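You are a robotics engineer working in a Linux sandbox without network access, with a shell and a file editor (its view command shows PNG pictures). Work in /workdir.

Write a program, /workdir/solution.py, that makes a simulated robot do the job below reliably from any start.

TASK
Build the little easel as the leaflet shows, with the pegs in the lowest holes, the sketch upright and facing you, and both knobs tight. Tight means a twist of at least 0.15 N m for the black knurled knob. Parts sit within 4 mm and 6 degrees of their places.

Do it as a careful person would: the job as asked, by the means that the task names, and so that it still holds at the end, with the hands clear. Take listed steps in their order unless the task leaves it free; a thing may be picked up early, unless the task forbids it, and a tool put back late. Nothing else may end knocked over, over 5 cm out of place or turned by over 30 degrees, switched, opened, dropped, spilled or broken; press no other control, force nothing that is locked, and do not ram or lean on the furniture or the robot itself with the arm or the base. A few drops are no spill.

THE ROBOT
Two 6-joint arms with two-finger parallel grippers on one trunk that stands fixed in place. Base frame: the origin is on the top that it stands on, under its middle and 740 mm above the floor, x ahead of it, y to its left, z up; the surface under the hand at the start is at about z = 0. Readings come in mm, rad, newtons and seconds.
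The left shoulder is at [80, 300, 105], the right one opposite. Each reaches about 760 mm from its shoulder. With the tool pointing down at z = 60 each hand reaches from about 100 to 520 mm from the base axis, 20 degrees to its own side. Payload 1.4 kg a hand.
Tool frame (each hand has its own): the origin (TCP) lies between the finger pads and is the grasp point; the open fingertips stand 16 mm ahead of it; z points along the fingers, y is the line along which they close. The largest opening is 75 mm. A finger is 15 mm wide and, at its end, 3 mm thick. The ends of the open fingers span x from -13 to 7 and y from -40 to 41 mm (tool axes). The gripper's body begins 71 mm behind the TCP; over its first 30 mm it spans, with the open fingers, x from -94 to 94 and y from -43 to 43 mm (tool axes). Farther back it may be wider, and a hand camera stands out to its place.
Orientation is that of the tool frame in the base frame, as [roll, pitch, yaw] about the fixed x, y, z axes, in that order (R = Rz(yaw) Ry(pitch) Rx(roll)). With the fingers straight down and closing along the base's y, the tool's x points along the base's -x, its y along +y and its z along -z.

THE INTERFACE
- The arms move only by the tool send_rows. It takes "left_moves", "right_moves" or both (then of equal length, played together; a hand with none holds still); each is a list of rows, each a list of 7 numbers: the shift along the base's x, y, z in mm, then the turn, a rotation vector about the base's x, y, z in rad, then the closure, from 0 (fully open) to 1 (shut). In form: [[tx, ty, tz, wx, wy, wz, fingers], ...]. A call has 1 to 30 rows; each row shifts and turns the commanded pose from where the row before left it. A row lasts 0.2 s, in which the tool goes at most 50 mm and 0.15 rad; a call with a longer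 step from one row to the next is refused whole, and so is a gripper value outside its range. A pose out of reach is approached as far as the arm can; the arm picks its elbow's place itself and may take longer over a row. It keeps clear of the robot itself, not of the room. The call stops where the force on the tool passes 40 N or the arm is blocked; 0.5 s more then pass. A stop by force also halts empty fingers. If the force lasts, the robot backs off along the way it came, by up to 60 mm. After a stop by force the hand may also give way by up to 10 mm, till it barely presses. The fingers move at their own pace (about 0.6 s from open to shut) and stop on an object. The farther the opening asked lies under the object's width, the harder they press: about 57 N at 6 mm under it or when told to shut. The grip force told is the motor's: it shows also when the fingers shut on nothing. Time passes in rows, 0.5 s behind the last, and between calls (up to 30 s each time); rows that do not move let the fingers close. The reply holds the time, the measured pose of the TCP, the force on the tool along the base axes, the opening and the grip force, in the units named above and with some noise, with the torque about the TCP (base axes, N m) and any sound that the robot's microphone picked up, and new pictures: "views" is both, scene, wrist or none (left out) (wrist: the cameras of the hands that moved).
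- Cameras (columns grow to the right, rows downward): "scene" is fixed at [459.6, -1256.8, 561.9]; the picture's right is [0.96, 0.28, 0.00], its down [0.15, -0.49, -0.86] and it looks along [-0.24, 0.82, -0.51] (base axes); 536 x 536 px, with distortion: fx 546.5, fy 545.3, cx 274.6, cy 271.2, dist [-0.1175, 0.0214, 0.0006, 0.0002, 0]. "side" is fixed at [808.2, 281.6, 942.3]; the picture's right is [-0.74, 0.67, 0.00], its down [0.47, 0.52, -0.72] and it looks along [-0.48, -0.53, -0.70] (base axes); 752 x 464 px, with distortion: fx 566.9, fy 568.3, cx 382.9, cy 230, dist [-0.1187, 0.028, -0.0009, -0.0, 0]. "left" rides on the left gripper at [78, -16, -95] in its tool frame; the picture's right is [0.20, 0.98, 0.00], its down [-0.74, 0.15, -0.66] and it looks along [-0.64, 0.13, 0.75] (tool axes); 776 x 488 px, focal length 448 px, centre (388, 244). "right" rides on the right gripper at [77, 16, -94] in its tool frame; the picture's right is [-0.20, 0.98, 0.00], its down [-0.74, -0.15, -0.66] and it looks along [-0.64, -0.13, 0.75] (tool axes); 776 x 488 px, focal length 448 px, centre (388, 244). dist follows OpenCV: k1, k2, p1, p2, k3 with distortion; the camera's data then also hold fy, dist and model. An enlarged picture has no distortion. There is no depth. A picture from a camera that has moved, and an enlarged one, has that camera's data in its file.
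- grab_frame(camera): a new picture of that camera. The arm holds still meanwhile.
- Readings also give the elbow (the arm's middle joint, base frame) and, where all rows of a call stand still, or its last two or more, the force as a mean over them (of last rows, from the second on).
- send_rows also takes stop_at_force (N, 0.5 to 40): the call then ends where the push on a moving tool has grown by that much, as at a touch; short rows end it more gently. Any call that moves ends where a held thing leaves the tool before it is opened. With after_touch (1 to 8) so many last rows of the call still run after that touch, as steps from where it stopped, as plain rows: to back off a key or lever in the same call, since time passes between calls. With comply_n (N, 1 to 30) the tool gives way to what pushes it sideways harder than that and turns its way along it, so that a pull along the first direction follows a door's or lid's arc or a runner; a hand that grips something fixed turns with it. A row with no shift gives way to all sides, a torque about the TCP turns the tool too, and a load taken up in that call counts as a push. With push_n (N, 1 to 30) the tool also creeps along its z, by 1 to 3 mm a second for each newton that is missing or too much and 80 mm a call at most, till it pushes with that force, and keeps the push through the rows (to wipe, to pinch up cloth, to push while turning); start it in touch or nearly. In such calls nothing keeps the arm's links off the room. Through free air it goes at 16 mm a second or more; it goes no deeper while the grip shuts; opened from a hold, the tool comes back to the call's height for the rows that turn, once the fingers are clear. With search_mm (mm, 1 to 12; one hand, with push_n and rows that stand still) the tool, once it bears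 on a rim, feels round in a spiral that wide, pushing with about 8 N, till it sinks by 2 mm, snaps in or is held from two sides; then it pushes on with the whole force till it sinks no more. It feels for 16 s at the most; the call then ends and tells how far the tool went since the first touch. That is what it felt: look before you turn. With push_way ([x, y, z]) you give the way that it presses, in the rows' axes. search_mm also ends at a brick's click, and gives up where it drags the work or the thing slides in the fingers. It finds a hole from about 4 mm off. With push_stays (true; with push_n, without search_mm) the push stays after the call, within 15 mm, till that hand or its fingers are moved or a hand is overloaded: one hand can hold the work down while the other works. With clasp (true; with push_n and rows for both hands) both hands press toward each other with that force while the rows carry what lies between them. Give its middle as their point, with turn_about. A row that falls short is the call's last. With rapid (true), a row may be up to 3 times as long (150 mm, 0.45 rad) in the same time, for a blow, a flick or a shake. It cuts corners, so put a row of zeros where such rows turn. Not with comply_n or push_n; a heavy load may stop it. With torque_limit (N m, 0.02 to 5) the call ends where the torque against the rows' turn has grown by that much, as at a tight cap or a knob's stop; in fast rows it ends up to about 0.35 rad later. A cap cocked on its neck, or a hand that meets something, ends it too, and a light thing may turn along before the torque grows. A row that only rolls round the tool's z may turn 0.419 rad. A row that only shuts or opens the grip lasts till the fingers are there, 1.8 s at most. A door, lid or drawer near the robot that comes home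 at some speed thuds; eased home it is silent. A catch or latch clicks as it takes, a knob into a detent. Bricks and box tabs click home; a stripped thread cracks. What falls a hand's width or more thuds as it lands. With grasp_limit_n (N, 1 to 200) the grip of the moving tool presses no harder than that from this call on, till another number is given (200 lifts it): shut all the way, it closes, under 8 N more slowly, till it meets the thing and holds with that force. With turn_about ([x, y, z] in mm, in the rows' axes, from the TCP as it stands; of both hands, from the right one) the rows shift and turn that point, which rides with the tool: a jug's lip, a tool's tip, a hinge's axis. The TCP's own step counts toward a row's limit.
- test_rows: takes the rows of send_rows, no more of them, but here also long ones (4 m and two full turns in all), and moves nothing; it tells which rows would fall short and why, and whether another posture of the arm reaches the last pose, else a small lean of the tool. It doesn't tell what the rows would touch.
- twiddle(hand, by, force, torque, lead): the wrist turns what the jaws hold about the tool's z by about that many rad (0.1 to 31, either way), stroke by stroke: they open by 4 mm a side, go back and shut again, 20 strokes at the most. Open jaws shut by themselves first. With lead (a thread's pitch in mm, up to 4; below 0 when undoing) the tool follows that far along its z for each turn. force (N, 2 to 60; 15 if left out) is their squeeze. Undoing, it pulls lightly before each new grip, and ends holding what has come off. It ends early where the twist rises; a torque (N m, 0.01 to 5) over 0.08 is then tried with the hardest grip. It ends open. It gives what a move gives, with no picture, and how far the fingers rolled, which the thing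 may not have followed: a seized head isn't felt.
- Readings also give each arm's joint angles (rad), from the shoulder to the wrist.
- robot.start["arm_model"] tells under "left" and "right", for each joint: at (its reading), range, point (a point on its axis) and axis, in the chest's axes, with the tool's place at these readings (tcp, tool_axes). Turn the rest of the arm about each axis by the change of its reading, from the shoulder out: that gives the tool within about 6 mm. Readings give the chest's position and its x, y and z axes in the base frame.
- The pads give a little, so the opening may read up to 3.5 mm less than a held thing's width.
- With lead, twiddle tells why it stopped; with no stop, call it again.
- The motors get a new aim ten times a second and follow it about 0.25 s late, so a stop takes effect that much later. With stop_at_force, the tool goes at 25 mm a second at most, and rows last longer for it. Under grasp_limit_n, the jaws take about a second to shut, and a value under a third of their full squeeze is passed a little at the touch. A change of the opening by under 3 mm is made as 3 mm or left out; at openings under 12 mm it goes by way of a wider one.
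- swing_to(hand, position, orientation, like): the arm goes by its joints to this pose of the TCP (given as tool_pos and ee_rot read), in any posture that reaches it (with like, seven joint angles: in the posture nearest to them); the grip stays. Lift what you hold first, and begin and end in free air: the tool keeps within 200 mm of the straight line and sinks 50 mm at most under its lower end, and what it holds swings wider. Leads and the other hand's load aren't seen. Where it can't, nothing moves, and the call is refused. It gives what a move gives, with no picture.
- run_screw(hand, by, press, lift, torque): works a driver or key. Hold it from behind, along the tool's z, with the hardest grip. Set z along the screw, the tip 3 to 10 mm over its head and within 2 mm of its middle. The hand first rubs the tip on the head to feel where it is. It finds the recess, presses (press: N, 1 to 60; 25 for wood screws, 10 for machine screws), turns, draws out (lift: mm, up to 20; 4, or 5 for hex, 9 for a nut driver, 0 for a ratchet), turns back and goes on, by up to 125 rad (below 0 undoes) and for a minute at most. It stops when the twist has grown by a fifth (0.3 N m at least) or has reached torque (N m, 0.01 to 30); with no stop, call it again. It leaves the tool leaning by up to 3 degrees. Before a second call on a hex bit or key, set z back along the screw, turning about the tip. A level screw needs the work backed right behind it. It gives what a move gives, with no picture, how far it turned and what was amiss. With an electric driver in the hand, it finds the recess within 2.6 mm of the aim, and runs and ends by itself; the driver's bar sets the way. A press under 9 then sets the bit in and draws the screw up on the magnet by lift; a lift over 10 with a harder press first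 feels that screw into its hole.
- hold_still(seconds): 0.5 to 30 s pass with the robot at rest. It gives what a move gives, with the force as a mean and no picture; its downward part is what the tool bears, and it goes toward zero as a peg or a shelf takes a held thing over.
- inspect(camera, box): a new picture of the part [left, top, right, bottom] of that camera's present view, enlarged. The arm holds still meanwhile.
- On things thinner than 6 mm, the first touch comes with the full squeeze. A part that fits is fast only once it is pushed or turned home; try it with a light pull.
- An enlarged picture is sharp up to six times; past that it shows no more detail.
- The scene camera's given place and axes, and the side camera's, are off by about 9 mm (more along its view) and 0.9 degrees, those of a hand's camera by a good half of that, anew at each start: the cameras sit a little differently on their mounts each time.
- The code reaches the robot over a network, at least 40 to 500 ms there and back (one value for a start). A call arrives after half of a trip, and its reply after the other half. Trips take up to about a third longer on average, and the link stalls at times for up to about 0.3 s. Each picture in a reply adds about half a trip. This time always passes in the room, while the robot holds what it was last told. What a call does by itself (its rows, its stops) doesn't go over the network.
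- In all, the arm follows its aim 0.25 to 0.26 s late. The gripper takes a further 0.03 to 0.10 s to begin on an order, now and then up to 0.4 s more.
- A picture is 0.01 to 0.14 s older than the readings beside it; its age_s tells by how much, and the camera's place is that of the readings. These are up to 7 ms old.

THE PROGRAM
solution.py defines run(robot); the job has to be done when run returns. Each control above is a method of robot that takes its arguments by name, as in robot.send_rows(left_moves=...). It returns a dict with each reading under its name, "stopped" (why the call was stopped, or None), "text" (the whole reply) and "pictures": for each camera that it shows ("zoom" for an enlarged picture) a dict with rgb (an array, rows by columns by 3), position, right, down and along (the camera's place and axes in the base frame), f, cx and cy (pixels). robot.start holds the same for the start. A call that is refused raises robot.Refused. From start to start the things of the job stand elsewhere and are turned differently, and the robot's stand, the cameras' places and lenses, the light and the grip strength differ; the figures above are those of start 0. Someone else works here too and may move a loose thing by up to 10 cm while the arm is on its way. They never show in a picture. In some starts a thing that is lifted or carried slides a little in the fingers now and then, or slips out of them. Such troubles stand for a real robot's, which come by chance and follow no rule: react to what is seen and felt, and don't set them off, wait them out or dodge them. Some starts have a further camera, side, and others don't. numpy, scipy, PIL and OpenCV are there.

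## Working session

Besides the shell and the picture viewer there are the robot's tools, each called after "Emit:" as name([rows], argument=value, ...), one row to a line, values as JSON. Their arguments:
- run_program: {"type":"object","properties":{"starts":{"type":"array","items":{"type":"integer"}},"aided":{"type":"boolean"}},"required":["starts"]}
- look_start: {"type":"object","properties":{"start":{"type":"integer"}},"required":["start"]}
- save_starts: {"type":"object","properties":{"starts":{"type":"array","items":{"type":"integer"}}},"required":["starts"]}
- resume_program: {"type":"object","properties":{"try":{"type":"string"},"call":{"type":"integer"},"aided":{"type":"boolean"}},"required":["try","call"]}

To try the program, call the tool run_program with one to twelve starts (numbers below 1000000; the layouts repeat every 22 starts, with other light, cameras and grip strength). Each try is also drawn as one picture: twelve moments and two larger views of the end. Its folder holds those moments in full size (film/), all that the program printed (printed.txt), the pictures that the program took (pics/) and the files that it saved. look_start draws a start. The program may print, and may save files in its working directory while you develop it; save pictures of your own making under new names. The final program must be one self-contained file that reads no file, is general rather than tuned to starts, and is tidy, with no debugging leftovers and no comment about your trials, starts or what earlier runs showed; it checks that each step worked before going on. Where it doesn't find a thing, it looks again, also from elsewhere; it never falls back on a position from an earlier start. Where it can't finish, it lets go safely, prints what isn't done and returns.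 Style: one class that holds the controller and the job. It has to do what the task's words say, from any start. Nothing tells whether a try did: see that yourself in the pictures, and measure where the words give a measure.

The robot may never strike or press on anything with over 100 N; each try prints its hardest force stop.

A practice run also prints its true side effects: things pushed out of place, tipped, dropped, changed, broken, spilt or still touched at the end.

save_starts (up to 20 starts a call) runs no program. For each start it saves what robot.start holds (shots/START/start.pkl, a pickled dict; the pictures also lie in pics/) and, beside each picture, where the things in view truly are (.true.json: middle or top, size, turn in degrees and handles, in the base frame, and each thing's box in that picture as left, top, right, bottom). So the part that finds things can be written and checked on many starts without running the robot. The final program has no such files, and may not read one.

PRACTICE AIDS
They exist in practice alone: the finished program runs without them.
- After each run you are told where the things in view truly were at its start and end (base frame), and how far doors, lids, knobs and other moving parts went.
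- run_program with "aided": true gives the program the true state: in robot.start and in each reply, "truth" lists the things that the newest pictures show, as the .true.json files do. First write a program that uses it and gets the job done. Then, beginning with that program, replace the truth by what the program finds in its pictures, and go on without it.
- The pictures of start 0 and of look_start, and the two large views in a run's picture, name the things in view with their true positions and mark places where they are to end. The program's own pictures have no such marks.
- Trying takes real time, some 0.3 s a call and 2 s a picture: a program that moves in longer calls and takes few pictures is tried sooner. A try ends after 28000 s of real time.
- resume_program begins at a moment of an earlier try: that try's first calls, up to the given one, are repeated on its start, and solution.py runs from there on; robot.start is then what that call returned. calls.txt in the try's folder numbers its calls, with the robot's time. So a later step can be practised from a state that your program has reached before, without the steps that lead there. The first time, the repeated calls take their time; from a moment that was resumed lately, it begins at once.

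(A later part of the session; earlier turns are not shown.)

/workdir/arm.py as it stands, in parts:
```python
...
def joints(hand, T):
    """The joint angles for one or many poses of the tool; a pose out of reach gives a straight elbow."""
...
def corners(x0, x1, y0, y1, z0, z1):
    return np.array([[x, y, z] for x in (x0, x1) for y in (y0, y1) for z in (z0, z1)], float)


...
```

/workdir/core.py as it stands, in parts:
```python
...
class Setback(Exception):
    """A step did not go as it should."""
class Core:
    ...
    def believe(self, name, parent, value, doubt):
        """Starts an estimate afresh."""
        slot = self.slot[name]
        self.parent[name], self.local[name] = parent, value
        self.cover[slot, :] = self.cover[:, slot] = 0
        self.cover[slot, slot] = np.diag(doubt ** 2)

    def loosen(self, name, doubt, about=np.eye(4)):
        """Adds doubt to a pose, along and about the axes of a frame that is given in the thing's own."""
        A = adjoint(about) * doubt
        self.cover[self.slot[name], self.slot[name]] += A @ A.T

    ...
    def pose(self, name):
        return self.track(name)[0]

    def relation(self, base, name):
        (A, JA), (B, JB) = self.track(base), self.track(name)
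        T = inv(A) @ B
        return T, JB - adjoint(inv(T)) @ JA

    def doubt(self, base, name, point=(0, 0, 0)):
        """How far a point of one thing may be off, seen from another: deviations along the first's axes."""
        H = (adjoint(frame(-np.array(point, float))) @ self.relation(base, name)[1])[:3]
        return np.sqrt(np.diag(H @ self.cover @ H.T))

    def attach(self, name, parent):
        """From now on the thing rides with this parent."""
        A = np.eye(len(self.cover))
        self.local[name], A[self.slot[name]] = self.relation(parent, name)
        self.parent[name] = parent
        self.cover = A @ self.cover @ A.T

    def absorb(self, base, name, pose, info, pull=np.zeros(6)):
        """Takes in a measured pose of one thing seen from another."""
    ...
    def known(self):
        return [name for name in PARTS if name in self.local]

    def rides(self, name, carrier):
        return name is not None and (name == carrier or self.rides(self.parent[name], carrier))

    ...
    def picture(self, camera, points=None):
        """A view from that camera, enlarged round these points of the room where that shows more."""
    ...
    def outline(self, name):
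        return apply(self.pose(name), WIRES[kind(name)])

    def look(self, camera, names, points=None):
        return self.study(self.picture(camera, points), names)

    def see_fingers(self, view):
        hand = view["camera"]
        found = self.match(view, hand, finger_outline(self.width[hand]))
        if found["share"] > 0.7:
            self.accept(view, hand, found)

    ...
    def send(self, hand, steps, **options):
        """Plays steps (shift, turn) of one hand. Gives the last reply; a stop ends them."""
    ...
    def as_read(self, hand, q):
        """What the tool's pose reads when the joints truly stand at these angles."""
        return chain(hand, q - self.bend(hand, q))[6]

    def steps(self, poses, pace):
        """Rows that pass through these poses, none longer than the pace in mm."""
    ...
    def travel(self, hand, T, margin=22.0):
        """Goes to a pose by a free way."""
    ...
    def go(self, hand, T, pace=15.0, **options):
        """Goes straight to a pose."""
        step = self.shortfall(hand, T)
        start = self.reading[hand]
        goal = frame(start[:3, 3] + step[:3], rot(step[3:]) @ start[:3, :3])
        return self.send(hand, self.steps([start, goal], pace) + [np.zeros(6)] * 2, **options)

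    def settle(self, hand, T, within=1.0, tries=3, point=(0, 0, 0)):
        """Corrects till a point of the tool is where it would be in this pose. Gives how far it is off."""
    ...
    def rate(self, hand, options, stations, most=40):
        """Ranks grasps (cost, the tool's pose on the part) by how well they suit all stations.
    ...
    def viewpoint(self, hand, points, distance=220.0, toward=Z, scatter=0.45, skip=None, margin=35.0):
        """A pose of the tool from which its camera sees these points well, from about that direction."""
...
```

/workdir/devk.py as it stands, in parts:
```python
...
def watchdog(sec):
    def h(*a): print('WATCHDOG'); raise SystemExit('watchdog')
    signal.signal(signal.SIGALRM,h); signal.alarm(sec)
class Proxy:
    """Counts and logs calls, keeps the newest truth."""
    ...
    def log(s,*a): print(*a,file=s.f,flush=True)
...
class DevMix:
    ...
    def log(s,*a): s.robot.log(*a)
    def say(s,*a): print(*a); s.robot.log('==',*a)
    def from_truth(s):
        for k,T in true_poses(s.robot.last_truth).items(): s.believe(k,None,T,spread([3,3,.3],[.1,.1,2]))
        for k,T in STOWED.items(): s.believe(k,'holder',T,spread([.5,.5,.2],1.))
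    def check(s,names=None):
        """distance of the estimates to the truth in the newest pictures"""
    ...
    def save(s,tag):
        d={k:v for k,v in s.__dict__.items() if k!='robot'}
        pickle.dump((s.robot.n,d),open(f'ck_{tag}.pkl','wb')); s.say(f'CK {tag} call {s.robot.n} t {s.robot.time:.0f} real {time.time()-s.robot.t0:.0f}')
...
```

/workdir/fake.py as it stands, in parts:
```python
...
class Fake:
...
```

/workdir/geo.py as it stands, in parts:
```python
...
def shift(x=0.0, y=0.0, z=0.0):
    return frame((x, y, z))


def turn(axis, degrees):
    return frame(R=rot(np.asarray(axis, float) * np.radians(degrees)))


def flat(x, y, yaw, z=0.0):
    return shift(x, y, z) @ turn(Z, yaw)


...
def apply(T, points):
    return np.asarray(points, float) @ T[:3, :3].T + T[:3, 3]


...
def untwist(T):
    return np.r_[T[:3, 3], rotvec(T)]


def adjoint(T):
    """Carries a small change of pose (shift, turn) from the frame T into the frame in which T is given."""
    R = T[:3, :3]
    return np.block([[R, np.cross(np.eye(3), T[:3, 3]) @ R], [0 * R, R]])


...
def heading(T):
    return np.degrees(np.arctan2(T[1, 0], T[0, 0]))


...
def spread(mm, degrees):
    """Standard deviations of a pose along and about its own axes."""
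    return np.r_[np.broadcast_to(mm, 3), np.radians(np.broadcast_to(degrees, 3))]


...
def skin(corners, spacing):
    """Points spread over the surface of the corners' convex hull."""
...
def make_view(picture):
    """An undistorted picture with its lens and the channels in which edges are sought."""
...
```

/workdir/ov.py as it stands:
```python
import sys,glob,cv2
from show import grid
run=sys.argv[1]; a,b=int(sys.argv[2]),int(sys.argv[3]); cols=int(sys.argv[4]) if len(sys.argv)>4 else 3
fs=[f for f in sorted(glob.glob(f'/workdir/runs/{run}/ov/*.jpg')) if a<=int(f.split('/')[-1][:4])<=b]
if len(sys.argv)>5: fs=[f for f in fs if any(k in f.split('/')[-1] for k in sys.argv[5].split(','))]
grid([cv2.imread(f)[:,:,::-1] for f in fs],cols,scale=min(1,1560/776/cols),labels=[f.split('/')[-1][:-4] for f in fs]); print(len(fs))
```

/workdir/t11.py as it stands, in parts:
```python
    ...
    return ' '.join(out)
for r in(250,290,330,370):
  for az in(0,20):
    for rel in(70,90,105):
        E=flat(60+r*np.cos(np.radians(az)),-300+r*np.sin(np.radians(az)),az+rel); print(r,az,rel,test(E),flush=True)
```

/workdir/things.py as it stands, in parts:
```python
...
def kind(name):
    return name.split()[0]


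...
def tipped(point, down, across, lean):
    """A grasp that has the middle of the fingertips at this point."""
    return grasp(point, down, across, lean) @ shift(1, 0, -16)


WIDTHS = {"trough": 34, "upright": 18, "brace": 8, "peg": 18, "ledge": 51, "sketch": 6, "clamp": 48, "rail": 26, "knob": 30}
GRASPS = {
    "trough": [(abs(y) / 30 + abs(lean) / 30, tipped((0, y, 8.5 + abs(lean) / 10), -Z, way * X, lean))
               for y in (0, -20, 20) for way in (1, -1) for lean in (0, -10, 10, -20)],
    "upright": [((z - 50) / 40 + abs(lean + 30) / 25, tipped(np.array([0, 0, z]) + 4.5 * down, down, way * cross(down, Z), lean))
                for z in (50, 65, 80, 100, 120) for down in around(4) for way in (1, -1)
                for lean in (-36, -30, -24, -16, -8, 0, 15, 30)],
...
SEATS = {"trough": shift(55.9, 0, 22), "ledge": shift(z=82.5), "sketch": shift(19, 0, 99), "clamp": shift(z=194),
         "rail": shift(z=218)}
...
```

```bash
cd /workdir; python3 - <<'E'
s=open('t11.py').read()
s=s.replace('for r in(250,290,330,370)','for r in(210,250,290,330)').replace('for az in(0,20)','for az in(-10,10,30)').replace('for rel in(70,90,105)','for rel in(40,55,70,78)')
open('t11.py','w').write(s)
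E
timeout 550 python3 t11.py
```

```text
210 -10 40 up1:0.8 up2:1.4 br1:1.0 br2:1.0 pe1: - /3.6 pe2: - /3.1 lee: - /2.2 skh:1.6 clp: -  ral: -  kn1:2.2 kn2: - 
210 -10 55 up1:0.8 up2:0.9 br1:1.0 br2:0.9 pe1: - /2.0 pe2: - /1.8 lee:3.0/1.5 skh:1.2 clp:2.8 ral:3.4 kn1:1.7 kn2: - 
210 -10 70 up1:0.8 up2:1.5 br1:1.0 br2:1.0 pe1: - /2.0 pe2: - /1.8 lee:1.9/1.2 skh:1.0 clp:1.6 ral:2.2 kn1:1.2 kn2: - 
210 -10 78 up1:1.2 up2:1.8 br1:0.9 br2:1.1 pe1: - /2.0 pe2: - /2.0 lee:1.6/1.2 skh:1.0 clp:1.6 ral:2.2 kn1:1.1 kn2: - 
210 10 40 up1:0.8 up2:1.4 br1:1.0 br2:1.0 pe1: - /2.0 pe2: - /2.3 lee: - /1.5 skh:1.6 clp: -  ral: -  kn1:2.2 kn2: - 
210 10 55 up1:0.8 up2:0.9 br1:1.0 br2:0.9 pe1: - /1.2 pe2: - /2.0 lee:3.0/1.2 skh:1.2 clp:2.8 ral:3.4 kn1:1.7 kn2: - 
210 10 70 up1:0.8 up2:1.5 br1:1.0 br2:1.0 pe1: - /1.8 pe2: - /2.2 lee:1.9/1.2 skh:1.0 clp:1.6 ral:2.2 kn1:1.2 kn2: - 
210 10 78 up1:1.2 up2:1.8 br1:0.9 br2:1.1 pe1: - /2.0 pe2: - / -  lee:1.6/1.8 skh:1.0 clp:1.6 ral:2.2 kn1:1.1 kn2: - 
210 30 40 up1:0.8 up2:1.4 br1:1.0 br2:1.0 pe1: - /2.0 pe2: - /3.6 lee: - /1.4 skh:1.6 clp: -  ral: -  kn1:2.2 kn2: - 
210 30 55 up1:0.8 up2:0.9 br1:1.0 br2:0.9 pe1: - /2.0 pe2: - / -  lee:3.0/2.4 skh:1.2 clp:2.8 ral:3.4 kn1:1.7 kn2: - 
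210 30 70 up1:0.8 up2:1.5 br1:1.0 br2:1.0 pe1: - /2.0 pe2: - /4.3 lee:1.9/4.5 skh:1.0 clp:1.6 ral:2.2 kn1:1.2 kn2: - 
210 30 78 up1:1.2 up2:1.8 br1:0.9 br2:1.1 pe1: - /2.3 pe2: - / -  lee:1.6/ -  skh:1.0 clp:1.6 ral:2.2 kn1:1.1 kn2: - 
250 -10 40 up1:0.8 up2:1.7 br1:1.0 br2:1.0 pe1: - / -  pe2: - /3.6 lee:3.8/ -  skh:1.4 clp:3.6 ral:4.3 kn1:1.9 kn2: - 
250 -10 55 up1:0.8 up2:0.8 br1:1.0 br2:1.0 pe1: - /3.6 pe2: - /2.0 lee:2.2/1.9 skh:1.0 clp:1.9 ral:2.5 kn1:1.4 kn2: - 
250 -10 70 up1:0.8 up2:0.8 br1:1.0 br2:0.9 pe1: - /2.0 pe2: - /1.8 lee:1.4/1.2 skh:1.0 clp:1.4 ral:2.0 kn1:1.1 kn2:2.5
250 -10 78 up1:1.1 up2:1.3 br1:0.9 br2:0.9 pe1: - /2.0 pe2: - /1.8 lee:1.4/1.2 skh:1.0 clp:1.4 ral:2.0 kn1:1.1 kn2:2.1
250 10 40 up1:0.8 up2:1.7 br1:1.0 br2:1.0 pe1: - /2.0 pe2: - /2.0 lee:3.8/1.7 skh:1.4 clp:3.6 ral:4.3 kn1:1.9 kn2: - 
250 10 55 up1:0.8 up2:0.8 br1:1.0 br2:1.0 pe1: - /1.8 pe2: - /2.1 lee:2.2/1.2 skh:1.0 clp:1.9 ral:2.5 kn1:1.4 kn2: - 
250 10 70 up1:0.8 up2:0.8 br1:1.0 br2:0.9 pe1: - /2.0 pe2: - /2.0 lee:1.4/1.2 skh:1.0 clp:1.4 ral:2.0 kn1:1.1 kn2:2.5
250 10 78 up1:1.1 up2:1.3 br1:0.9 br2:0.9 pe1: - /2.0 pe2: - /2.2 lee:1.4/1.2 skh:1.0 clp:1.4 ral:2.0 kn1:1.1 kn2:2.1
250 30 40 up1:0.8 up2:1.7 br1:1.0 br2:1.0 pe1: - /2.0 pe2: - /2.1 lee:3.8/1.2 skh:1.4 clp:3.6 ral:4.3 kn1:1.9 kn2: - 
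250 30 55 up1:0.8 up2:0.8 br1:1.0 br2:1.0 pe1: - /2.0 pe2: - /2.3 lee:2.2/1.9 skh:1.0 clp:1.9 ral:2.5 kn1:1.4 kn2: - 
250 30 70 up1:0.8 up2:0.8 br1:1.0 br2:0.9 pe1: - /2.0 pe2: - / -  lee:1.4/4.3 skh:1.0 clp:1.4 ral:2.0 kn1:1.1 kn2:2.5
250 30 78 up1:1.1 up2:1.3 br1:0.9 br2:0.9 pe1: - /2.0 pe2: - /3.5 lee:1.4/ -  skh:1.0 clp:1.4 ral:2.0 kn1:1.1 kn2:2.1
290 -10 40 up1:1.6 up2:2.8 br1:1.0 br2:1.0 pe1: - / -  pe2: - /3.6 lee:3.2/ -  skh:1.4 clp:2.9 ral:3.5 kn1:1.8 kn2: - 
290 -10 55 up1:0.8 up2:0.8 br1:1.0 br2:1.0 pe1: - /4.9 pe2: - /2.0 lee:1.8/ -  skh:1.0 clp:1.6 ral:2.2 kn1:1.3 kn2:2.5
290 -10 70 up1:0.8 up2:0.8 br1:1.0 br2:0.9 pe1: - /2.0 pe2: - /1.3 lee:1.4/1.5 skh:1.0 clp:1.4 ral:2.0 kn1:1.1 kn2:1.9
290 -10 78 up1:1.1 up2:0.9 br1:1.0 br2:0.9 pe1: - /2.0 pe2: - /1.3 lee:1.3/1.2 skh:1.0 clp:1.3 ral:1.8 kn1:1.1 kn2:1.5
290 10 40 up1:1.6 up2:2.8 br1:1.0 br2:1.0 pe1: - /2.0 pe2: - /2.0 lee:3.2/1.9 skh:1.4 clp:2.9 ral:3.5 kn1:1.8 kn2: - 
290 10 55 up1:0.8 up2:0.8 br1:1.0 br2:1.0 pe1: - /2.0 pe2: - /1.8 lee:1.8/1.2 skh:1.0 clp:1.6 ral:2.2 kn1:1.3 kn2:2.5
290 10 70 up1:0.8 up2:0.8 br1:1.0 br2:0.9 pe1: - /2.0 pe2: - /2.0 lee:1.4/1.2 skh:1.0 clp:1.4 ral:2.0 kn1:1.1 kn2:1.9
290 10 78 up1:1.1 up2:0.9 br1:1.0 br2:0.9 pe1: - /1.3 pe2: - /2.0 lee:1.3/1.2 skh:1.0 clp:1.3 ral:1.8 kn1:1.1 kn2:1.5
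290 30 40 up1:1.6 up2:2.8 br1:1.0 br2:1.0 pe1: - /1.8 pe2: - /2.0 lee:3.2/1.3 skh:1.4 clp:2.9 ral:3.5 kn1:1.8 kn2: - 
290 30 55 up1:0.8 up2:0.8 br1:1.0 br2:1.0 pe1: - /1.8 pe2: - /2.0 lee:1.8/1.5 skh:1.0 clp:1.6 ral:2.2 kn1:1.3 kn2:2.5
290 30 70 up1:0.8 up2:0.8 br1:1.0 br2:0.9 pe1: - /1.8 pe2: - /3.4 lee:1.4/3.0 skh:1.0 clp:1.4 ral:2.0 kn1:1.1 kn2:1.9
290 30 78 up1:1.1 up2:0.9 br1:1.0 br2:0.9 pe1: - /2.0 pe2: - / -  lee:1.3/4.6 skh:1.0 clp:1.3 ral:1.8 kn1:1.1 kn2:1.5
330 -10 40 up1:2.8 up2:2.8 br1:1.0 br2:1.0 pe1: - / -  pe2: - /3.7 lee:2.9/ -  skh:1.4 clp:2.6 ral:3.2 kn1:1.8 kn2: - 
330 -10 55 up1:0.8 up2:0.8 br1:1.0 br2:1.0 pe1: - / -  pe2: - /2.0 lee:1.5/ -  skh:1.0 clp:1.5 ral:2.1 kn1:1.5 kn2:2.0
330 -10 70 up1:0.8 up2:0.8 br1:1.0 br2:1.0 pe1: - /4.1 pe2: - /2.0 lee:1.3/2.3 skh:1.0 clp:1.3 ral:1.8 kn1:1.1 kn2:1.4
330 -10 78 up1:1.2 up2:0.8 br1:1.0 br2:0.9 pe1: - /3.1 pe2: - /1.3 lee:1.3/1.9 skh:1.0 clp:1.3 ral:1.8 kn1:1.1 kn2:1.1
330 10 40 up1:2.8 up2:2.8 br1:1.0 br2:1.0 pe1: - /2.3 pe2: - /2.3 lee:2.9/1.9 skh:1.4 clp:2.6 ral:3.2 kn1:1.8 kn2: - 
330 10 55 up1:0.8 up2:0.8 br1:1.0 br2:1.0 pe1: - /2.0 pe2: - /2.0 lee:1.5/1.5 skh:1.0 clp:1.5 ral:2.1 kn1:1.5 kn2:2.0
330 10 70 up1:0.8 up2:0.8 br1:1.0 br2:1.0 pe1: - /1.8 pe2: - /1.9 lee:1.3/1.2 skh:1.0 clp:1.3 ral:1.8 kn1:1.1 kn2:1.4
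330 10 78 up1:1.2 up2:0.8 br1:1.0 br2:0.9 pe1: - /1.8 pe2: - /2.0 lee:1.3/1.2 skh:1.0 clp:1.3 ral:1.8 kn1:1.1 kn2:1.1
330 30 40 up1:2.8 up2:3.0 br1:1.0 br2:1.0 pe1: - /1.8 pe2: - /1.8 lee:2.9/1.5 skh:1.4 clp:2.6 ral:3.2 kn1:1.8 kn2: - 
330 30 55 up1:0.8 up2:0.8 br1:1.0 br2:1.0 pe1: - /1.2 pe2: - /2.0 lee:1.5/1.4 skh:1.0 clp:1.5 ral:2.1 kn1:1.5 kn2:2.0
330 30 70 up1:0.8 up2:0.8 br1:1.0 br2:1.0 pe1: - /1.2 pe2: - /2.0 lee:1.3/1.9 skh:1.0 clp:1.3 ral:1.8 kn1:1.1 kn2:1.4
330 30 78 up1:1.2 up2:0.8 br1:1.0 br2:0.9 pe1: - /1.8 pe2: - /2.3 lee:1.3/2.3 skh:1.0 clp:1.3 ral:1.8 kn1:1.1 kn2:1.1
```

```bash
cd /workdir
cat > job.py <<'E'
from core import *

ORDER = ["trough", "upright 1", "upright 2", "brace 1", "brace 2", "peg 1", "peg 2", "ledge", "sketch", "clamp", "rail",
         "knob 1", "knob 2"]
ENTRY = {"trough": 6, "upright": 20, "brace": 10, "peg": 31, "ledge": 135.5, "sketch": 7.5, "clamp": 24, "rail": 24, "knob": 10}
ALIKE = {"trough": 2, "upright": 2, "rail": 2, "peg": 24, "knob": 24}
RESTING = spread([1.0, 1.0, 0.3], [0.1, 0.1, 1.0])


class Job(Core):
    def other(self, hand):
        return "left" if hand == "right" else "right"

    def seat(self, name):
        return self.pose("plinth") @ SEATS[name]

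    def before(self, name, seat, distance):
        """A seat's pose, drawn back along the way in to this distance before the first touch."""
        return seat @ shift(z=ENTRY[kind(name)] + distance)

    def seats(self, name):
        count = ALIKE.get(kind(name), 1)
        return [self.seat(name) @ turn(Z, 360 * i / count) for i in range(count)]

    def nearest_seat(self, name):
        return min(self.seats(name), key=lambda seat: gap(seat, self.pose(name))[1])

    def lifted(self, T, height):
        return shift(z=height) @ T

    def choose(self, hand, name):
        """The best grasp on a part where it lies that also brings it to its seat, and that seat's turn."""
        T, width = self.pose(name), WIDTHS[kind(name)]
        here = self.obstacles(hand, [name, self.other(hand)])
        options = [(cost, G) for cost, G in GRASPS[kind(name)] if (T @ G)[2, 2] < -0.3 and abs((T @ G)[2, 1]) < 0.3]
        options = self.rate(hand, options, [(T, width + 14, here), (self.lifted(T, 45), width, here)], 1000)
        ranked = []
        for seat in self.seats(name):
            stations = [(self.before(name, seat, 15), width, here), (seat, width + 8, here)]
            ranked += [(cost, G, inv(self.seat(name)) @ seat) for cost, G in self.rate(hand, options, stations, 12)[:1]] if options else []
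        if not ranked:
            raise Setback(f"no grasp on the {name} suits")
        return min(ranked, key=lambda item: item[0])[1:]

    def company(self, name):
        """A part and the things that help to place it in a picture."""
        T = self.pose(name)
        near = [n for n in ("plinth", "holder") if n != name and gap(self.pose(n), T)[0] < 220]
        return near + [name]

    def take(self, hand, name, G, force=None):
        width = WIDTHS[kind(name)]
        self.closure[hand] = 1 - min(width + 24, 75) / 75
        self.travel(hand, self.lifted(self.pose(name) @ G @ shift(z=-25), 30))
        if not self.look(hand, self.company(name))[name]:
            raise Setback(f"the {name} is not where it was")
        self.closure[hand] = 1 - (width + 14) / 75
        self.go(hand, self.lifted(self.pose(name) @ G, 22))
        self.look(hand, self.company(name))
        self.settle(hand, self.lifted(self.pose(name) @ G, 22), 1.5, 2)
        self.go(hand, self.pose(name) @ G, 8)
        self.settle(hand, self.pose(name) @ G, 1.2, 3)
        self.clasp(hand, name, G, force)

    def clasp(self, hand, name, G, force=None):
        """Shuts the fingers on a part, which then lies between the pads."""
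        width = WIDTHS[kind(name)]
        if not -4.5 < self.grip(hand, 0, force) - width < 2:
            raise Setback(f"the fingers missed the {name}")
        self.attach(name, hand)
        self.loosen(name, spread([1, 2, 1], [2, 1.5, 2]), G)
        A = adjoint(inv(G))
        self.absorb(hand, name, inv(G), A.T @ np.diag(spread([30, 0.3, 30], [0.5, 30, 0.5]) ** -2) @ A)

    def carry_to(self, hand, name, T):
        """The tool's pose that has the held part at this pose."""
        return T @ inv(self.local[name])

    def release(self, hand, name, parent, doubt, more=9):
        self.attach(name, parent)
        self.loosen(name, doubt)
        self.grip(hand, WIDTHS[kind(name)] + more)

    # ------------------------------------------------------------ the plinth

    def floor_room(self, poses):
        """For each pose of the plinth, how near it comes to anything else."""
        names = [n for n in self.known() if not self.rides(n, "plinth")]
        points = np.concatenate([self.outline(n) for n in names] + [skin(corners(15, 105, -400, -200, 0, 5), 15)])
        points = points[points[:, 2] < 32, :2]
        local = np.einsum("nji,nmj->nmi", poses[:, :2, :2], points - poses[:, None, :2, 3]) - [6.5, 0]
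        return (np.abs(local) - [76.5, 100]).max(2).min(1)

    def work_pose(self):
        """Where the plinth is to stand so that both arms reach all of the easel, and the way there."""
        now = self.pose("plinth")
        start = np.array([*now[:2, 3], heading(now)])
        goals = [(abs(reach - 315) / 25 + abs(pan - 12) / 10 + abs(front - 69) / 4,
                  np.array([*apply(flat(*STANDS["right"][:2], pan), reach * X)[:2], pan + front]))
                 for reach in range(280, 371, 10) for pan in range(-8, 40, 4) for front in (61, 65, 69, 73)]
        room = self.floor_room(np.array([flat(*goal) for _, goal in goals]))
        order = np.argsort([cost + 60 / max(r, 0.1) for (cost, _), r in zip(goals, room)])
        share, ways = np.linspace(0, 1, 17)[:, None], []
        for i in order[:6]:
            for _ in range(40):
                middle = (start + goals[i][1]) / 2 + self.random.normal(size=3) * [35, 35, 25] * (len(ways) % 40 > 0)
                way = np.array([flat(*p) for p in (1 - share) ** 2 * start + 2 * share * (1 - share) * middle + share ** 2 * goals[i][1]])
                least = (self.floor_room(way) + 30 * (1 - share[:, 0]) ** 8).min()
                ways.append((goals[i][0] + 60 / max(room[i], 0.1) + 0.3 * max(18 - least, 0) + np.abs(middle * 2 - start - goals[i][1]).sum() / 300, way, least))
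        return min(ways, key=lambda item: item[0])[1:]

    def drag(self, way):
        """Pinches the plinth between a slot and its side and slides it along these poses."""
        hand, width = "right", 35.7
        options = [(abs(lean + 10) / 20, tipped((-28, side * 82.2, 22), -Z, flip * Y, lean))
                   for side in (1, -1) for flip in (1, -1) for lean in (0, -10, -20)]
        obstacles = self.obstacles(hand, ["plinth", "trough"])
        ranked = self.rate(hand, options, [(T, width + 6, obstacles) for T in way[::4]])
        if not ranked:
            raise Setback("the plinth cannot be pinched")
        G = ranked[0][1]
        self.closure[hand] = 1 - (width + 4.5) / 75
        self.travel(hand, self.lifted(self.pose("plinth") @ G, 50))
        self.look(hand, ["plinth"])
        self.go(hand, self.lifted(self.pose("plinth") @ G, 12))
        self.look(hand, ["plinth"])
        self.settle(hand, self.lifted(self.pose("plinth") @ G, 10), 0.8, 4)
        self.go(hand, self.pose("plinth") @ G, 5)
        self.settle(hand, self.pose("plinth") @ G, 1.2, 2)
        self.log("pinch off", untwist(inv(G) @ self.relation("plinth", hand)[0]))
        if abs(self.grip(hand, 0) - width) > 4:
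            raise Setback("the fingers missed the plinth")
        self.attach("plinth", hand)
        poses = [self.as_read(hand, joints(hand, self.carry_to(hand, "plinth", T))) for T in way]
        self.send(hand, self.steps(poses, 9) + [np.zeros(6)] * 2)
        self.log("drag off", untwist(inv(way[-1]) @ self.pose("plinth")))
        self.go(hand, self.carry_to(hand, "plinth", way[-1]))
        self.grip(hand, width + 4)
        T = self.pose("plinth")
        self.believe("plinth", None, flat(*T[:2, 3], heading(T)), spread([5, 5, 0.3], [0.1, 0.1, 3]))
        self.go(hand, self.lifted(self.pose(hand), 50))
        self.look(hand, ["plinth", "trough"])

    def align(self, hand, name, distance, cameras, within=0.8, rounds=3):
        """Brings a held part before its seat, by what the cameras show."""
        for _ in range(rounds):
            points = apply(self.before(name, self.nearest_seat(name), 0), corners(-45, 45, -45, 45, -15, 50))
            for camera in cameras:
                self.look(camera, ["plinth", name], None if camera == hand else points)
            goal = self.before(name, self.nearest_seat(name), distance)
            miss = untwist(inv(goal) @ self.pose(name))
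            self.log("align", name, miss[:3], np.degrees(miss[3:]), "sd", self.doubt("plinth", name))
            if np.hypot(*miss[:2]) < within and abs(miss[2]) < 3:
                return
            self.settle(hand, self.carry_to(hand, name, goal), 0.6, 3, self.local[name][:3, 3])

    def off_seat(self, name):
        d = untwist(inv(self.nearest_seat(name)) @ self.pose(name))
        return np.r_[d[:3], np.degrees(d[3:])]
E
cat > solution.py <<'E'
import sys; sys.path.insert(0,'/workdir')
from devk import *
from job import *
class B(DevMix,Job): pass
def run(robot):
    watchdog(900)
    b=B(Proxy(robot)); b.from_truth()
    for h in STANDS: b.see_fingers(make_view(robot.start['pictures'][h])|{'camera':h})
    names=['plinth','holder','sketch','upright 1','upright 2','trough','ledge','clamp','rail','brace 1','brace 2','peg 1','peg 2','knob 1','knob 2']
    for c in b.fixed: b.look(c,names,np.r_[b.outline('plinth'),b.outline('holder')])
    home=b.pose('left')
    for h,n in(('right','plinth'),('left','holder')):
        for az in (0,100,200) if h=='right' else (0,120):
            tw=apply(turn(Z,az),[.8,0,1])
            b.travel(h,b.viewpoint(h,b.outline(n),260,tw,skip=n),35)
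            b.look(h,[n]+[m for m in names if m!=n])
    b.travel('left',home)
    b.save('cal')
    h,n='right','trough'
    G,_=b.choose(h,n); b.take(h,n,G,25)
    b.go(h,b.lifted(b.pose(h),45)); b.look(h,[n])
    b.travel(h,b.carry_to(h,n,b.before(n,b.seat(n)@_,20)))
    b.align(h,n,4,[h,'scene'])
    b.go(h,b.carry_to(h,n,b.nearest_seat(n)@shift(z=-2)),4); b.say('trough',b.off_seat(n))
    b.release(h,n,'plinth',spread(1.5,1.5)); b.go(h,b.lifted(b.pose(h),50)); b.look(h,['plinth',n]); b.say('trough',b.off_seat(n)); b.check(['plinth','trough'])
    b.save('trough')
    way,least=b.work_pose(); b.say('way',way[-1][:2,3],heading(way[-1]),least)
    b.drag(way); b.check(['plinth','trough'])
    b.save('drag')
E
cat > fk2.py <<'E'
"""Offline run with perfect seeing and gripping."""
from fake import *
import job,solution
def study(s,view,names): return {n:True for n in names}
job.Job.study=study
g0=job.Job.grip
def grip(s,hand,width,force=None):
    g0(s,hand,width,force)
    if width==0:
        n=min(s.known(),key=lambda n:np.linalg.norm(s.outline(n)-s.pose(hand)[:3,3],axis=1).min()+(8 if n=='holder' else 0)); w=WIDTHS.get(kind(n),35.7)
        s.closure[hand]=1-w/75; s.width[hand]=w
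    return s.width[hand]
job.Job.grip=grip
os.makedirs('/tmp/fk',exist_ok=True); os.chdir('/tmp/fk')
for k in sys.argv[1:]:
    f=Fake(int(k)); t=time.time(); solution.run(f); print('start',k,'rows',f.rows,'pics',f.pics,'cpu %.0f'%(time.time()-t))
E
timeout 300 python3 fk2.py 0 5 2>&1 | cut -c1-200
```

```text
CK cal call 13 t 0 real 2
trough [ 0.06  0.03 -1.96 -0.   -0.02  0.  ]
trough [ 0.06  0.03 -1.96 -0.   -0.02  0.  ]
plinth err[0. 0. 0.] inplinth[ 6.5  0.  14. ] yaw92.0 tilt0; trough err[-86.7  21.7  20. ] inplinth[141.7 -24.7   8. ] yaw84.0 tilt0
CK trough call 39 t 0 real 2
way [ 379.22 -277.68] 73.0 25.6599499745285
plinth err[108.   13.5   0. ] inplinth[-38.   99.3  14. ] yaw92.0 tilt0; trough err[-13.6  80.7  20. ] inplinth[-17.4 -36.6   8. ] yaw84.0 tilt0
CK drag call 53 t 0 real 12
start 0 rows 297 pics 20 cpu 12
CK cal call 13 t 0 real 1
trough [ 0.01 -0.06 -1.99 -0.01  0.02 -0.  ]
trough [ 0.01 -0.06 -1.99 -0.01  0.02 -0.  ]
plinth err[0. 0. 0.] inplinth[ 6.5  0.  14. ] yaw73.0 tilt0; trough err[-167.8 -101.5   20. ] inplinth[186.7 146.1   8. ] yaw123.0 tilt0
CK trough call 38 t 0 real 2
way [ 363.23 -235.55] 81.0 24.283631841480243
plinth err[123.2  18.9   0. ] inplinth[-31.4 118.7  14. ] yaw73.0 tilt0; trough err[-84.  -19.4  20. ] inplinth[ 88.2 -80.    8. ] yaw123.0 tilt0
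CK drag call 52 t 0 real 11
start 5 rows 284 pics 20 cpu 11
```

Emit:
run_program(starts=[0], aided=true)

```text
start 0: the program ran to its end; ended at 119 s after 61 calls; force stops 0; side effects: none; picture: runs/012_start0/film.png
truly, at the start (base frame, mm): easel plinth middle [273.0, -285.0, 14.0], turned 92.0 degrees; easel upright middle [326.0, -451.0, 9.0], turned 82.0 degrees; easel brace middle [240.0, -95.0, 31.0], turned 90.0 degrees; ledge peg middle [245.0, -8.0, 31.0], turned 90.0 degrees; easel upright middle [334.0, -513.0, 9.0], turned 88.0 degrees; easel brace middle [240.0, -50.0, 31.0], turned 90.0 degrees; ledge peg middle [245.0, 36.0, 31.0], turned 90.0 degrees; dust trough middle [409.0, -305.0, 8.0], turned 84.0 degrees; easel ledge middle [186.0, -681.0, 12.0], turned 86.0 degrees; cornfield sketch middle [180.0, -30.0, 56.0], turned 90.0 degrees; dark clamp bar middle [284.0, -648.0, 10.0], turned 88.0 degrees; easel top rail middle [376.0, -685.0, 7.0], turned 75.0 degrees; black knurled knob middle [374.0, -96.0, 8.0], turned 114.0 degrees; black knurled knob middle [312.0, -52.0, 8.0], turned 95.0 degrees
truly, at the end (base frame, mm): easel plinth middle [381.0, -279.0, 14.0], turned 162.0 degrees; easel upright middle [326.0, -451.0, 9.0], turned 82.0 degrees; easel brace middle [240.0, -95.0, 31.0], turned 90.0 degrees; ledge peg middle [245.0, -8.0, 31.0], turned 90.0 degrees; easel upright middle [334.0, -513.0, 9.0], turned 88.0 degrees; easel brace middle [240.0, -50.0, 31.0], turned 90.0 degrees; ledge peg middle [245.0, 36.0, 31.0], turned 90.0 degrees; dust trough middle [401.0, -234.0, 34.0], turned -19.0 degrees; easel ledge middle [186.0, -681.0, 12.0], turned 86.0 degrees; cornfield sketch middle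 [180.0, -30.0, 56.0], turned 90.0 degrees; dark clamp bar middle [284.0, -648.0, 10.0], turned 88.0 degrees; easel top rail middle [376.0, -685.0, 7.0], turned 75.0 degrees; black knurled knob middle [374.0, -96.0, 8.0], turned 114.0 degrees; black knurled knob middle [312.0, -52.0, 8.0], turned 95.0 degrees
CK cal call 13 t 37 real 44
trough [ 0.41  1.43  2.06  0.22  0.25 -0.38]
trough [-0.52  2.48  2.36  1.92  0.7  -0.01]
plinth err[-0.6  1.2 -0. ] inplinth[ 7.1 -1.3 14. ] yaw92.0 tilt0; trough err[-1.8  2.8 -1.7] inplinth[58.  -5.1 34. ] yaw-88.0 tilt2
CK trough call 47 t 86 real 112
way [ 379.22 -277.68] 73.0 25.22230186967741
plinth err[-3.4  4.4  0. ] inplinth[ 3.4 -4.6 14. ] yaw162.0 tilt0; trough err[-4.7  5.3 -0.4] inplinth[ 52.3 -10.1  33.9] yaw-19.0 tilt2
CK drag call 61 t 118 real 161
```

```bash
cd /workdir; sed -n '/CK cal/,$p' runs/012_start0/log.txt | cut -c1-200; python3 ov.py 012_start0 14 99 3
```

```text
== CK cal call 13 t 37 real 44
#14 t43 r 25r [188.3  18.5 -52.4] [   4.5   -1.4 -130.1] c0.23  -> [ 408.7 -300.9   80.7] F [-6.2  1.  -1. ] T [0.01 0.05 0.03] w 58.1 g 0.0 
   TEXT right joints allow a turn about the tool's z of: [0.349, -3.84]
#15 grab_frame {'camera': 'right'}
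   see right plinth: share 0.99 n 160 odds 3.8 d [-1.  -3.3 -3.6] [-0.3  0.4 -0.1]
   see right trough: share 1.00 n 54 odds 1.1 d [ 0.4 -0.1  0.4] [ 0.  -0.1 -0.1]
#16 t45 r 5r [ -0.5  -5.7 -36.7] [-0.5  0.2 -1. ] c0.36  -> [ 409.4 -306.8   46.3] F [0.3 0.  2.5] T [0.03 0.04 0.  ] w 48.1 g 0.0 
   TEXT right joints allow a turn about the tool's z of: [0.349, -3.84]
#17 grab_frame {'camera': 'right'}
   see right plinth: share 0.97 n 153 odds 1.6 d [-1.4 -0.6 -0.9] [0.  0.2 0.1]
   see right trough: share 1.00 n 63 odds 1.7 d [0.6 0.1 0.6] [-0.  -0.1 -0. ]
#18 t46 r 3r [-1.4 -0.1 -2.8] [0.2 0.3 0.1] c0.36  -> [ 407.2 -306.6   43.2] F [1.7 0.5 1.5] T [0.09 0.09 0.06] w 48.1 g 0.1 
   TEXT right joints allow a turn about the tool's z of: [0.349, -3.84]
#19 t48 r 3r [ 1.4 -0.7  0.6] [0.3 0.1 0.1] c0.36  -> [ 409.9 -308.4   43. ] F [-6.4  1.6 -0.8] T [ 0.01 -0.01  0.02] w 48.1 g 0.1 
   TEXT right joints allow a turn about the tool's z of: [0.349, -3.84]
#20 t49 r 5r [ -1.1   1.3 -21. ] [0.2 0.2 0.3] c0.36  -> [ 408.  -307.8   23.5] F [-0.3 -0.4  2.2] T [-0.05  0.09  0.04] w 48.1 g 0.1 
   TEXT right joints allow a turn about the tool's z of: [0.349, -3.665]
#21 t50 r 3r [ 0.9  0.7 -1.2] [ 0.1 -0.2  0.4] c0.36  -> [ 408.9 -307.2   21.2] F [2.3 0.  1.5] T [-0.03  0.04 -0.04] w 48.1 g 0.1 
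   TEXT right joints allow a turn about the tool's z of: [0.349, -3.665]
#22 t51 r 3r [-0.1  0.1  1.2] [ 0.1 -0.1  0.2] c0.36  -> [ 409.1 -307.5   21.1] F [ 0.3  0.2 -0.2] T [ 0.01  0.04 -0.01] w 48.1 g 0.0 
   TEXT right joints allow a turn about the tool's z of: [0.524, -3.665]
#23 t53 r 3r [-0.3  0.4  1.3] [ 0.1 -0.1  0.2] c0.36  -> [ 409.1 -307.5   21.7] F [ 0.8  1.  -1.4] T [-0.06  0.03 -0.06] w 48.1 g 0.0 
   TEXT right joints allow a turn about the tool's z of: [0.524, -3.665]
#24 t54 r 1r [0. 0. 0.] [0. 0. 0.] c1.00 {'grasp_limit_n': 25} -> [ 408.5 -307.2   21.5] F [ 6.5 -1.3  0.9] T [-0.03  0.06 -0.08] w 33.3 g 21.0 
   TEXT right joints allow a turn about the tool's z of: [0.524, -3.665]
#25 t56 r 6r [ 0.1  0.  45. ] [ 0. -0.  0.] c1.00  -> [ 410.  -307.6   66. ] F [-0.8  0.7 -3.8] T [-0.03 -0.04 -0.04] w 33.3 g 21.1 
   TEXT right joints allow a turn about the tool's z of: [0.524, -3.665]
#26 grab_frame {'camera': 'right'}
   see right trough: share 1.00 n 45 odds 0.2 d [ 0.  -0.  -0.2] [-0.1 -0.   0. ]
#27 t63 r 30r [-61.3  31.1  37.7] [-15.1  -6.5 109.2] c1.00  -> [ 348.7 -274.   106.1] F [ 3.8 -0.2  1.2] T [ 0.07  0.03 -0.02] w 33.3 g 20.5 
   TEXT right joints allow a turn about the tool's z of: [2.269, -1.92]
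#28 t68 r 22r [-23.7 -10.8 -29.2] [-11.1  16.1  75.8] c1.00  -> [ 325.2 -287.4   75.5] F [-0.8 -0.4 -2.3] T [-0.04 -0.07 -0.06] w 33.3 g 21.3 
   TEXT right joints allow a turn about the tool's z of: [3.665, -0.524]
#29 grab_frame {'camera': 'right'}
   see right plinth: share 1.00 n 89 odds 2.7 d [-0.4  3.3  0.6] [ 0.5 -0.1  0.3]
   see right trough: share 0.98 n 45 odds 0.9 d [-0.1  0.3 -0.1] [-0.1  0.   0.1]
#30 inspect {'camera': 'scene', 'box': [296, 200, 386, 289]}
   see scene plinth: share 0.98 n 173 odds 1.3 d [ 0.1  0.4 -0.4] [ 0.  0. -0.]
   see scene trough: share 0.96 n 68 odds 1.8 d [ 0.2 -1.8 -0.2] [ 0.7 -0.3 -0.1]
align trough [ 0.87  3.91 16.19] [ 1.03  0.17 -0.56] sd [0.18 0.69 0.41]
#31 t70 r 4r [  0.7   3.5 -16.4] [1.  0.3 0.6] c1.00  -> [ 323.5 -283.9   61.2] F [-2.  -1.   0.8] T [-0.05  0.   -0.08] w 33.3 g 21.4 
   TEXT right joints allow a turn about the tool's z of: [3.665, -0.524]
#32 t72 r 3r [ 1.9 -1.5 -2.3] [ 0.4 -0.5 -0.1] c1.00  -> [ 325.8 -284.3   58.9] F [1.9 1.3 1. ] T [-0.08  0.06 -0.05] w 33.3 g 21.0 
   TEXT right joints allow a turn about the tool's z of: [3.665, -0.524]
#33 t73 r 3r [-0.4 -1.3  0. ] [-0.1 -0.  -0.3] c1.00  -> [ 325.7 -285.9   58.6] F [-0.8 -0.5  0.4] T [-0.05  0.05 -0.02] w 33.3 g 21.3 
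   TEXT right joints allow a turn about the tool's z of: [3.665, -0.524]
#34 grab_frame {'camera': 'right'}
   see right plinth: share 1.00 n 117 odds 1.1 d [ 0.1  0.5 -0.3] [ 0.1 -0.1 -0.1]
   see right trough: share 0.98 n 46 odds 0.7 d [-0.1  0.  -0.1] [-0. -0.  0.]
#35 inspect {'camera': 'scene', 'box': [296, 200, 386, 289]}
   see scene plinth: share 0.98 n 161 odds 1.2 d [ 0.1  0.4 -0.3] [0. 0. 0.]
   see scene trough: share 0.91 n 70 odds 0.9 d [ 0.1 -0.3 -0.2] [ 0.1 -0.2  0. ]
align trough [ 0.17  1.43 -0.05] [-0.2  -0.27  0.09] sd [0.14 0.49 0.29]
#36 t75 r 3r [-0.   1.6  0.1] [-0.2 -0.3 -0.1] c1.00  -> [ 325.5 -284.3   57.3] F [ 3.5 -0.4  1. ] T [-0.04  0.08  0.03] w 33.3 g 21.3 
   TEXT right joints allow a turn about the tool's z of: [3.665, -0.524]
#37 t76 r 3r [-0.1 -1.2  1.4] [ 0.  -0.3 -0.5] c1.00  -> [ 325.4 -285.4   57.6] F [ 2.9  1.5 -0.9] T [-0.01  0.03  0.02] w 33.3 g 20.8 
   TEXT right joints allow a turn about the tool's z of: [3.665, -0.524]
#38 t77 r 3r [ 0.  -0.2  1.1] [ 0.  -0.3 -0.1] c1.00  -> [ 326.  -285.4   58.8] F [3.7 0.9 0.5] T [-0.01  0.06  0.05] w 33.3 g 20.7 
   TEXT right joints allow a turn about the tool's z of: [3.665, -0.524]
#39 grab_frame {'camera': 'right'}
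   see right plinth: share 1.00 n 115 odds 1.0 d [0.2 0.4 0.3] [-0.  -0.2 -0. ]
   see right trough: share 0.98 n 46 odds 0.6 d [-0.1 -0.  -0.1] [-0. -0. -0.]
#40 inspect {'camera': 'scene', 'box': [296, 200, 386, 289]}
   see scene plinth: share 0.98 n 162 odds 1.0 d [ 0.1  0.3 -0.2] [ 0.  0. -0.]
   see scene trough: share 0.89 n 70 odds 0.8 d [ 0.1 -0.1 -0.2] [ 0.  -0.1  0. ]
align trough [ 0.02  1.05 -0.1 ] [-0.22 -0.04  0.09] sd [0.13 0.45 0.27]
#41 t79 r 3r [-0.1  1.2  0.1] [-0.2 -0.1 -0.1] c1.00  -> [ 325.3 -282.8   59.1] F [ 3.5 -0.3 -0.2] T [0.02 0.06 0.07] w 33.3 g 20.8 
   TEXT right joints allow a turn about the tool's z of: [3.665, -0.524]
#42 t80 r 3r [ 0.3 -2.6 -0.2] [-0.  -0.1  0. ] c1.00  -> [ 325.3 -284.5   59.2] F [ 4.3  2.6 -0.2] T [0.01 0.06 0.  ] w 33.3 g 21.5 
   TEXT right joints allow a turn about the tool's z of: [3.665, -0.524]
#43 t82 r 3r [ 0.3 -1.  -0.3] [-0.1 -0.1  0.4] c1.00  -> [ 324.8 -286.1   59.4] F [4.5 1.7 0.8] T [0.04 0.06 0.01] w 33.3 g 20.9 
   TEXT right joints allow a turn about the tool's z of: [3.665, -0.524]
#44 t83 r 6r [  0.7   0.6 -12.6] [-0.   0.   0.5] c1.00  -> [ 325.1 -287.    50.9] F [ 0.3  2.  13.8] T [ 0.22  0.23 -0.05] w 33.3 g 21.0 
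   TEXT right joints allow a turn about the tool's z of: [3.665, -0.524]
== trough [ 0.41  1.43  2.06  0.22  0.25 -0.38]
#45 t84 r 1r [0. 0. 0.] [0. 0. 0.] c0.43 {'grasp_limit_n': 200} -> [ 327.1 -287.3   48. ] F [-0.6  1.8  2.2] T [-0.04  0.03 -0.04] w 43.3 g 0.1 
   TEXT right joints allow a turn about the tool's z of: [3.665, -0.524]
#46 t86 r 6r [-0.1  0.  50. ] [ 0. -0. -0.] c0.43  -> [ 328.4 -286.7   96.1] F [ 0.7  0.6 -3.4] T [ 0.03 -0.09 -0.05] w 43.3 g 0.0 
   TEXT right joints allow a turn about the tool's z of: [3.665, -0.524]
#47 grab_frame {'camera': 'right'}
   see right plinth: share 1.00 n 111 odds 0.8 d [0.3 0.2 0.5] [ 0.  -0.2  0.1]
   see right trough: share 0.94 n 48 odds 1.5 d [-1.   0.6  0.6] [1.7 0.6 0.4]
== trough [-0.52  2.48  2.36  1.92  0.7  -0.01]
== plinth err[-0.6  1.2 -0. ] inplinth[ 7.1 -1.3 14. ] yaw92.0 tilt0; trough err[-1.8  2.8 -1.7] inplinth[58.  -5.1 34. ] yaw-88.0 tilt2
== CK trough call 47 t 86 real 112
== way [ 379.22 -277.68] 73.0 25.22230186967741
#48 t100 r 18r [-92.2  81.6  -7.8] [ 12.7 -13.1 -89. ] c0.46  -> [ 233.9 -205.3   88.9] F [3.8 0.9 2.4] T [-0.01  0.1   0.06] w 40.3 g 0.1 
   TEXT right joints allow a turn about the tool's z of: [1.745, -2.793]
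#49 grab_frame {'camera': 'right'}
   see right plinth: share 1.00 n 171 odds 3.8 d [0.5 2.7 2. ] [ 0.1 -0.1  0. ]
#50 t101 r 5r [  2.7   1.6 -37.4] [-0.1 -0.8 -0.9] c0.46  -> [ 235.9 -204.2   52.1] F [2.  0.7 1.4] T [0.03 0.07 0.04] w 40.3 g 0.1 
   TEXT right joints allow a turn about the tool's z of: [1.571, -2.793]
#51 grab_frame {'camera': 'right'}
   see right plinth: share 0.94 n 154 odds 2.1 d [0.2 1.  0.5] [-0.  -0.1 -0.1]
#52 t103 r 3r [ 0.3  0.6 -2.7] [-0.2  0.1  0.1] c0.46  -> [ 236.6 -203.9   49.5] F [-0.9 -0.4  1.2] T [0.01 0.1  0.03] w 40.3 g 0.0 
   TEXT right joints allow a turn about the tool's z of: [1.571, -2.793]
#53 t104 r 5r [ -0.2  -0.  -10.3] [0.1 0.1 0.2] c0.46  -> [ 237.4 -203.    39.6] F [0.1 0.7 2. ] T [-0.05  0.1   0.  ] w 40.3 g 0.2 
   TEXT right joints allow a turn about the tool's z of: [1.571, -2.793]
#54 t106 r 3r [-1.3 -1.1 -0.8] [-0.1  0.2  0.2] c0.46  -> [ 235.3 -204.    38.1] F [4.  1.2 0.7] T [0.   0.06 0.02] w 40.3 g 0.0 
   TEXT right joints allow a turn about the tool's z of: [1.571, -2.793]
pinch off [0.82 0.38 0.41 0.   0.   0.  ]
#55 t107 r 1r [0. 0. 0.] [0. 0. 0.] c1.00 {'grasp_limit_n': 200} -> [ 235.6 -203.8   37.9] F [-4.2 -3.4  0. ] T [ 0.38 -0.11  0.04] w 35.5 g 57.3 
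   TEXT right joints allow a turn about the tool's z of: [1.571, -2.793]
#56 t113 r 30r [ 51.4 -76.4   1.2] [-2.8  4.  66.6] c1.00  -> [ 277.4 -286.8   37.6] F [-4.6 -1.2  0.1] T [-0.03  0.29 -0.36] w 35.5 g 56.6 
   TEXT right joints allow a turn about the tool's z of: [3.316, -0.873]
#57 t115 r 4r [ 7.2 -6.5  0.1] [-0.1  0.3  4.5] c1.00  -> [ 287.7 -292.4   38.3] F [-5.9 -0.5 -0.6] T [-0.1  -0.11 -0.31] w 35.5 g 57.5 
   TEXT right joints allow a turn about the tool's z of: [3.491, -0.873]
drag off [-9.53  4.88 -2.7   0.02  0.02 -0.04]
#58 t116 r 3r [6.8 4.  0.6] [ 0.9 -1.2  2.1] c1.00  -> [ 292.4 -289.4   38.2] F [-6.6 -2.3  0.5] T [-0.08 -0.03 -0.32] w 35.5 g 56.9 
   TEXT right joints allow a turn about the tool's z of: [3.491, -0.873]
#59 t117 r 1r [0. 0. 0.] [0. 0. 0.] c0.47 {'grasp_limit_n': 200} -> [ 295.6 -285.8   38.2] F [-3.  -0.8 -1.4] T [-0.07  0.07 -0.01] w 39.6 g 0.3 
   TEXT right joints allow a turn about the tool's z of: [3.491, -0.873]
#60 t118 r 6r [-0.1  0.  50.1] [ 0. -0.  0.] c0.47  -> [ 302.8 -283.5   87.5] F [-0.7 -1.7 -2.4] T [ 0.06 -0.05 -0.04] w 39.2 g 0.0 
   TEXT right joints allow a turn about the tool's z of: [3.491, -0.873]
#61 grab_frame {'camera': 'right'}
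   see right plinth: share 0.98 n 146 odds 2.2 d [-9.5  0.6  1.4] [-0.3 -0.1 -1.8]
   see right trough: share 0.94 n 49 odds 2.0 d [0.4 1.8 1.2] [-0.1 -1.3 -0.1]
== plinth err[-3.4  4.4  0. ] inplinth[ 3.4 -4.6 14. ] yaw162.0 tilt0; trough err[-4.7  5.3 -0.4] inplinth[ 52.3 -10.1  33.9] yaw-19.0 tilt2
== CK drag call 61 t 118 real 161
13
```

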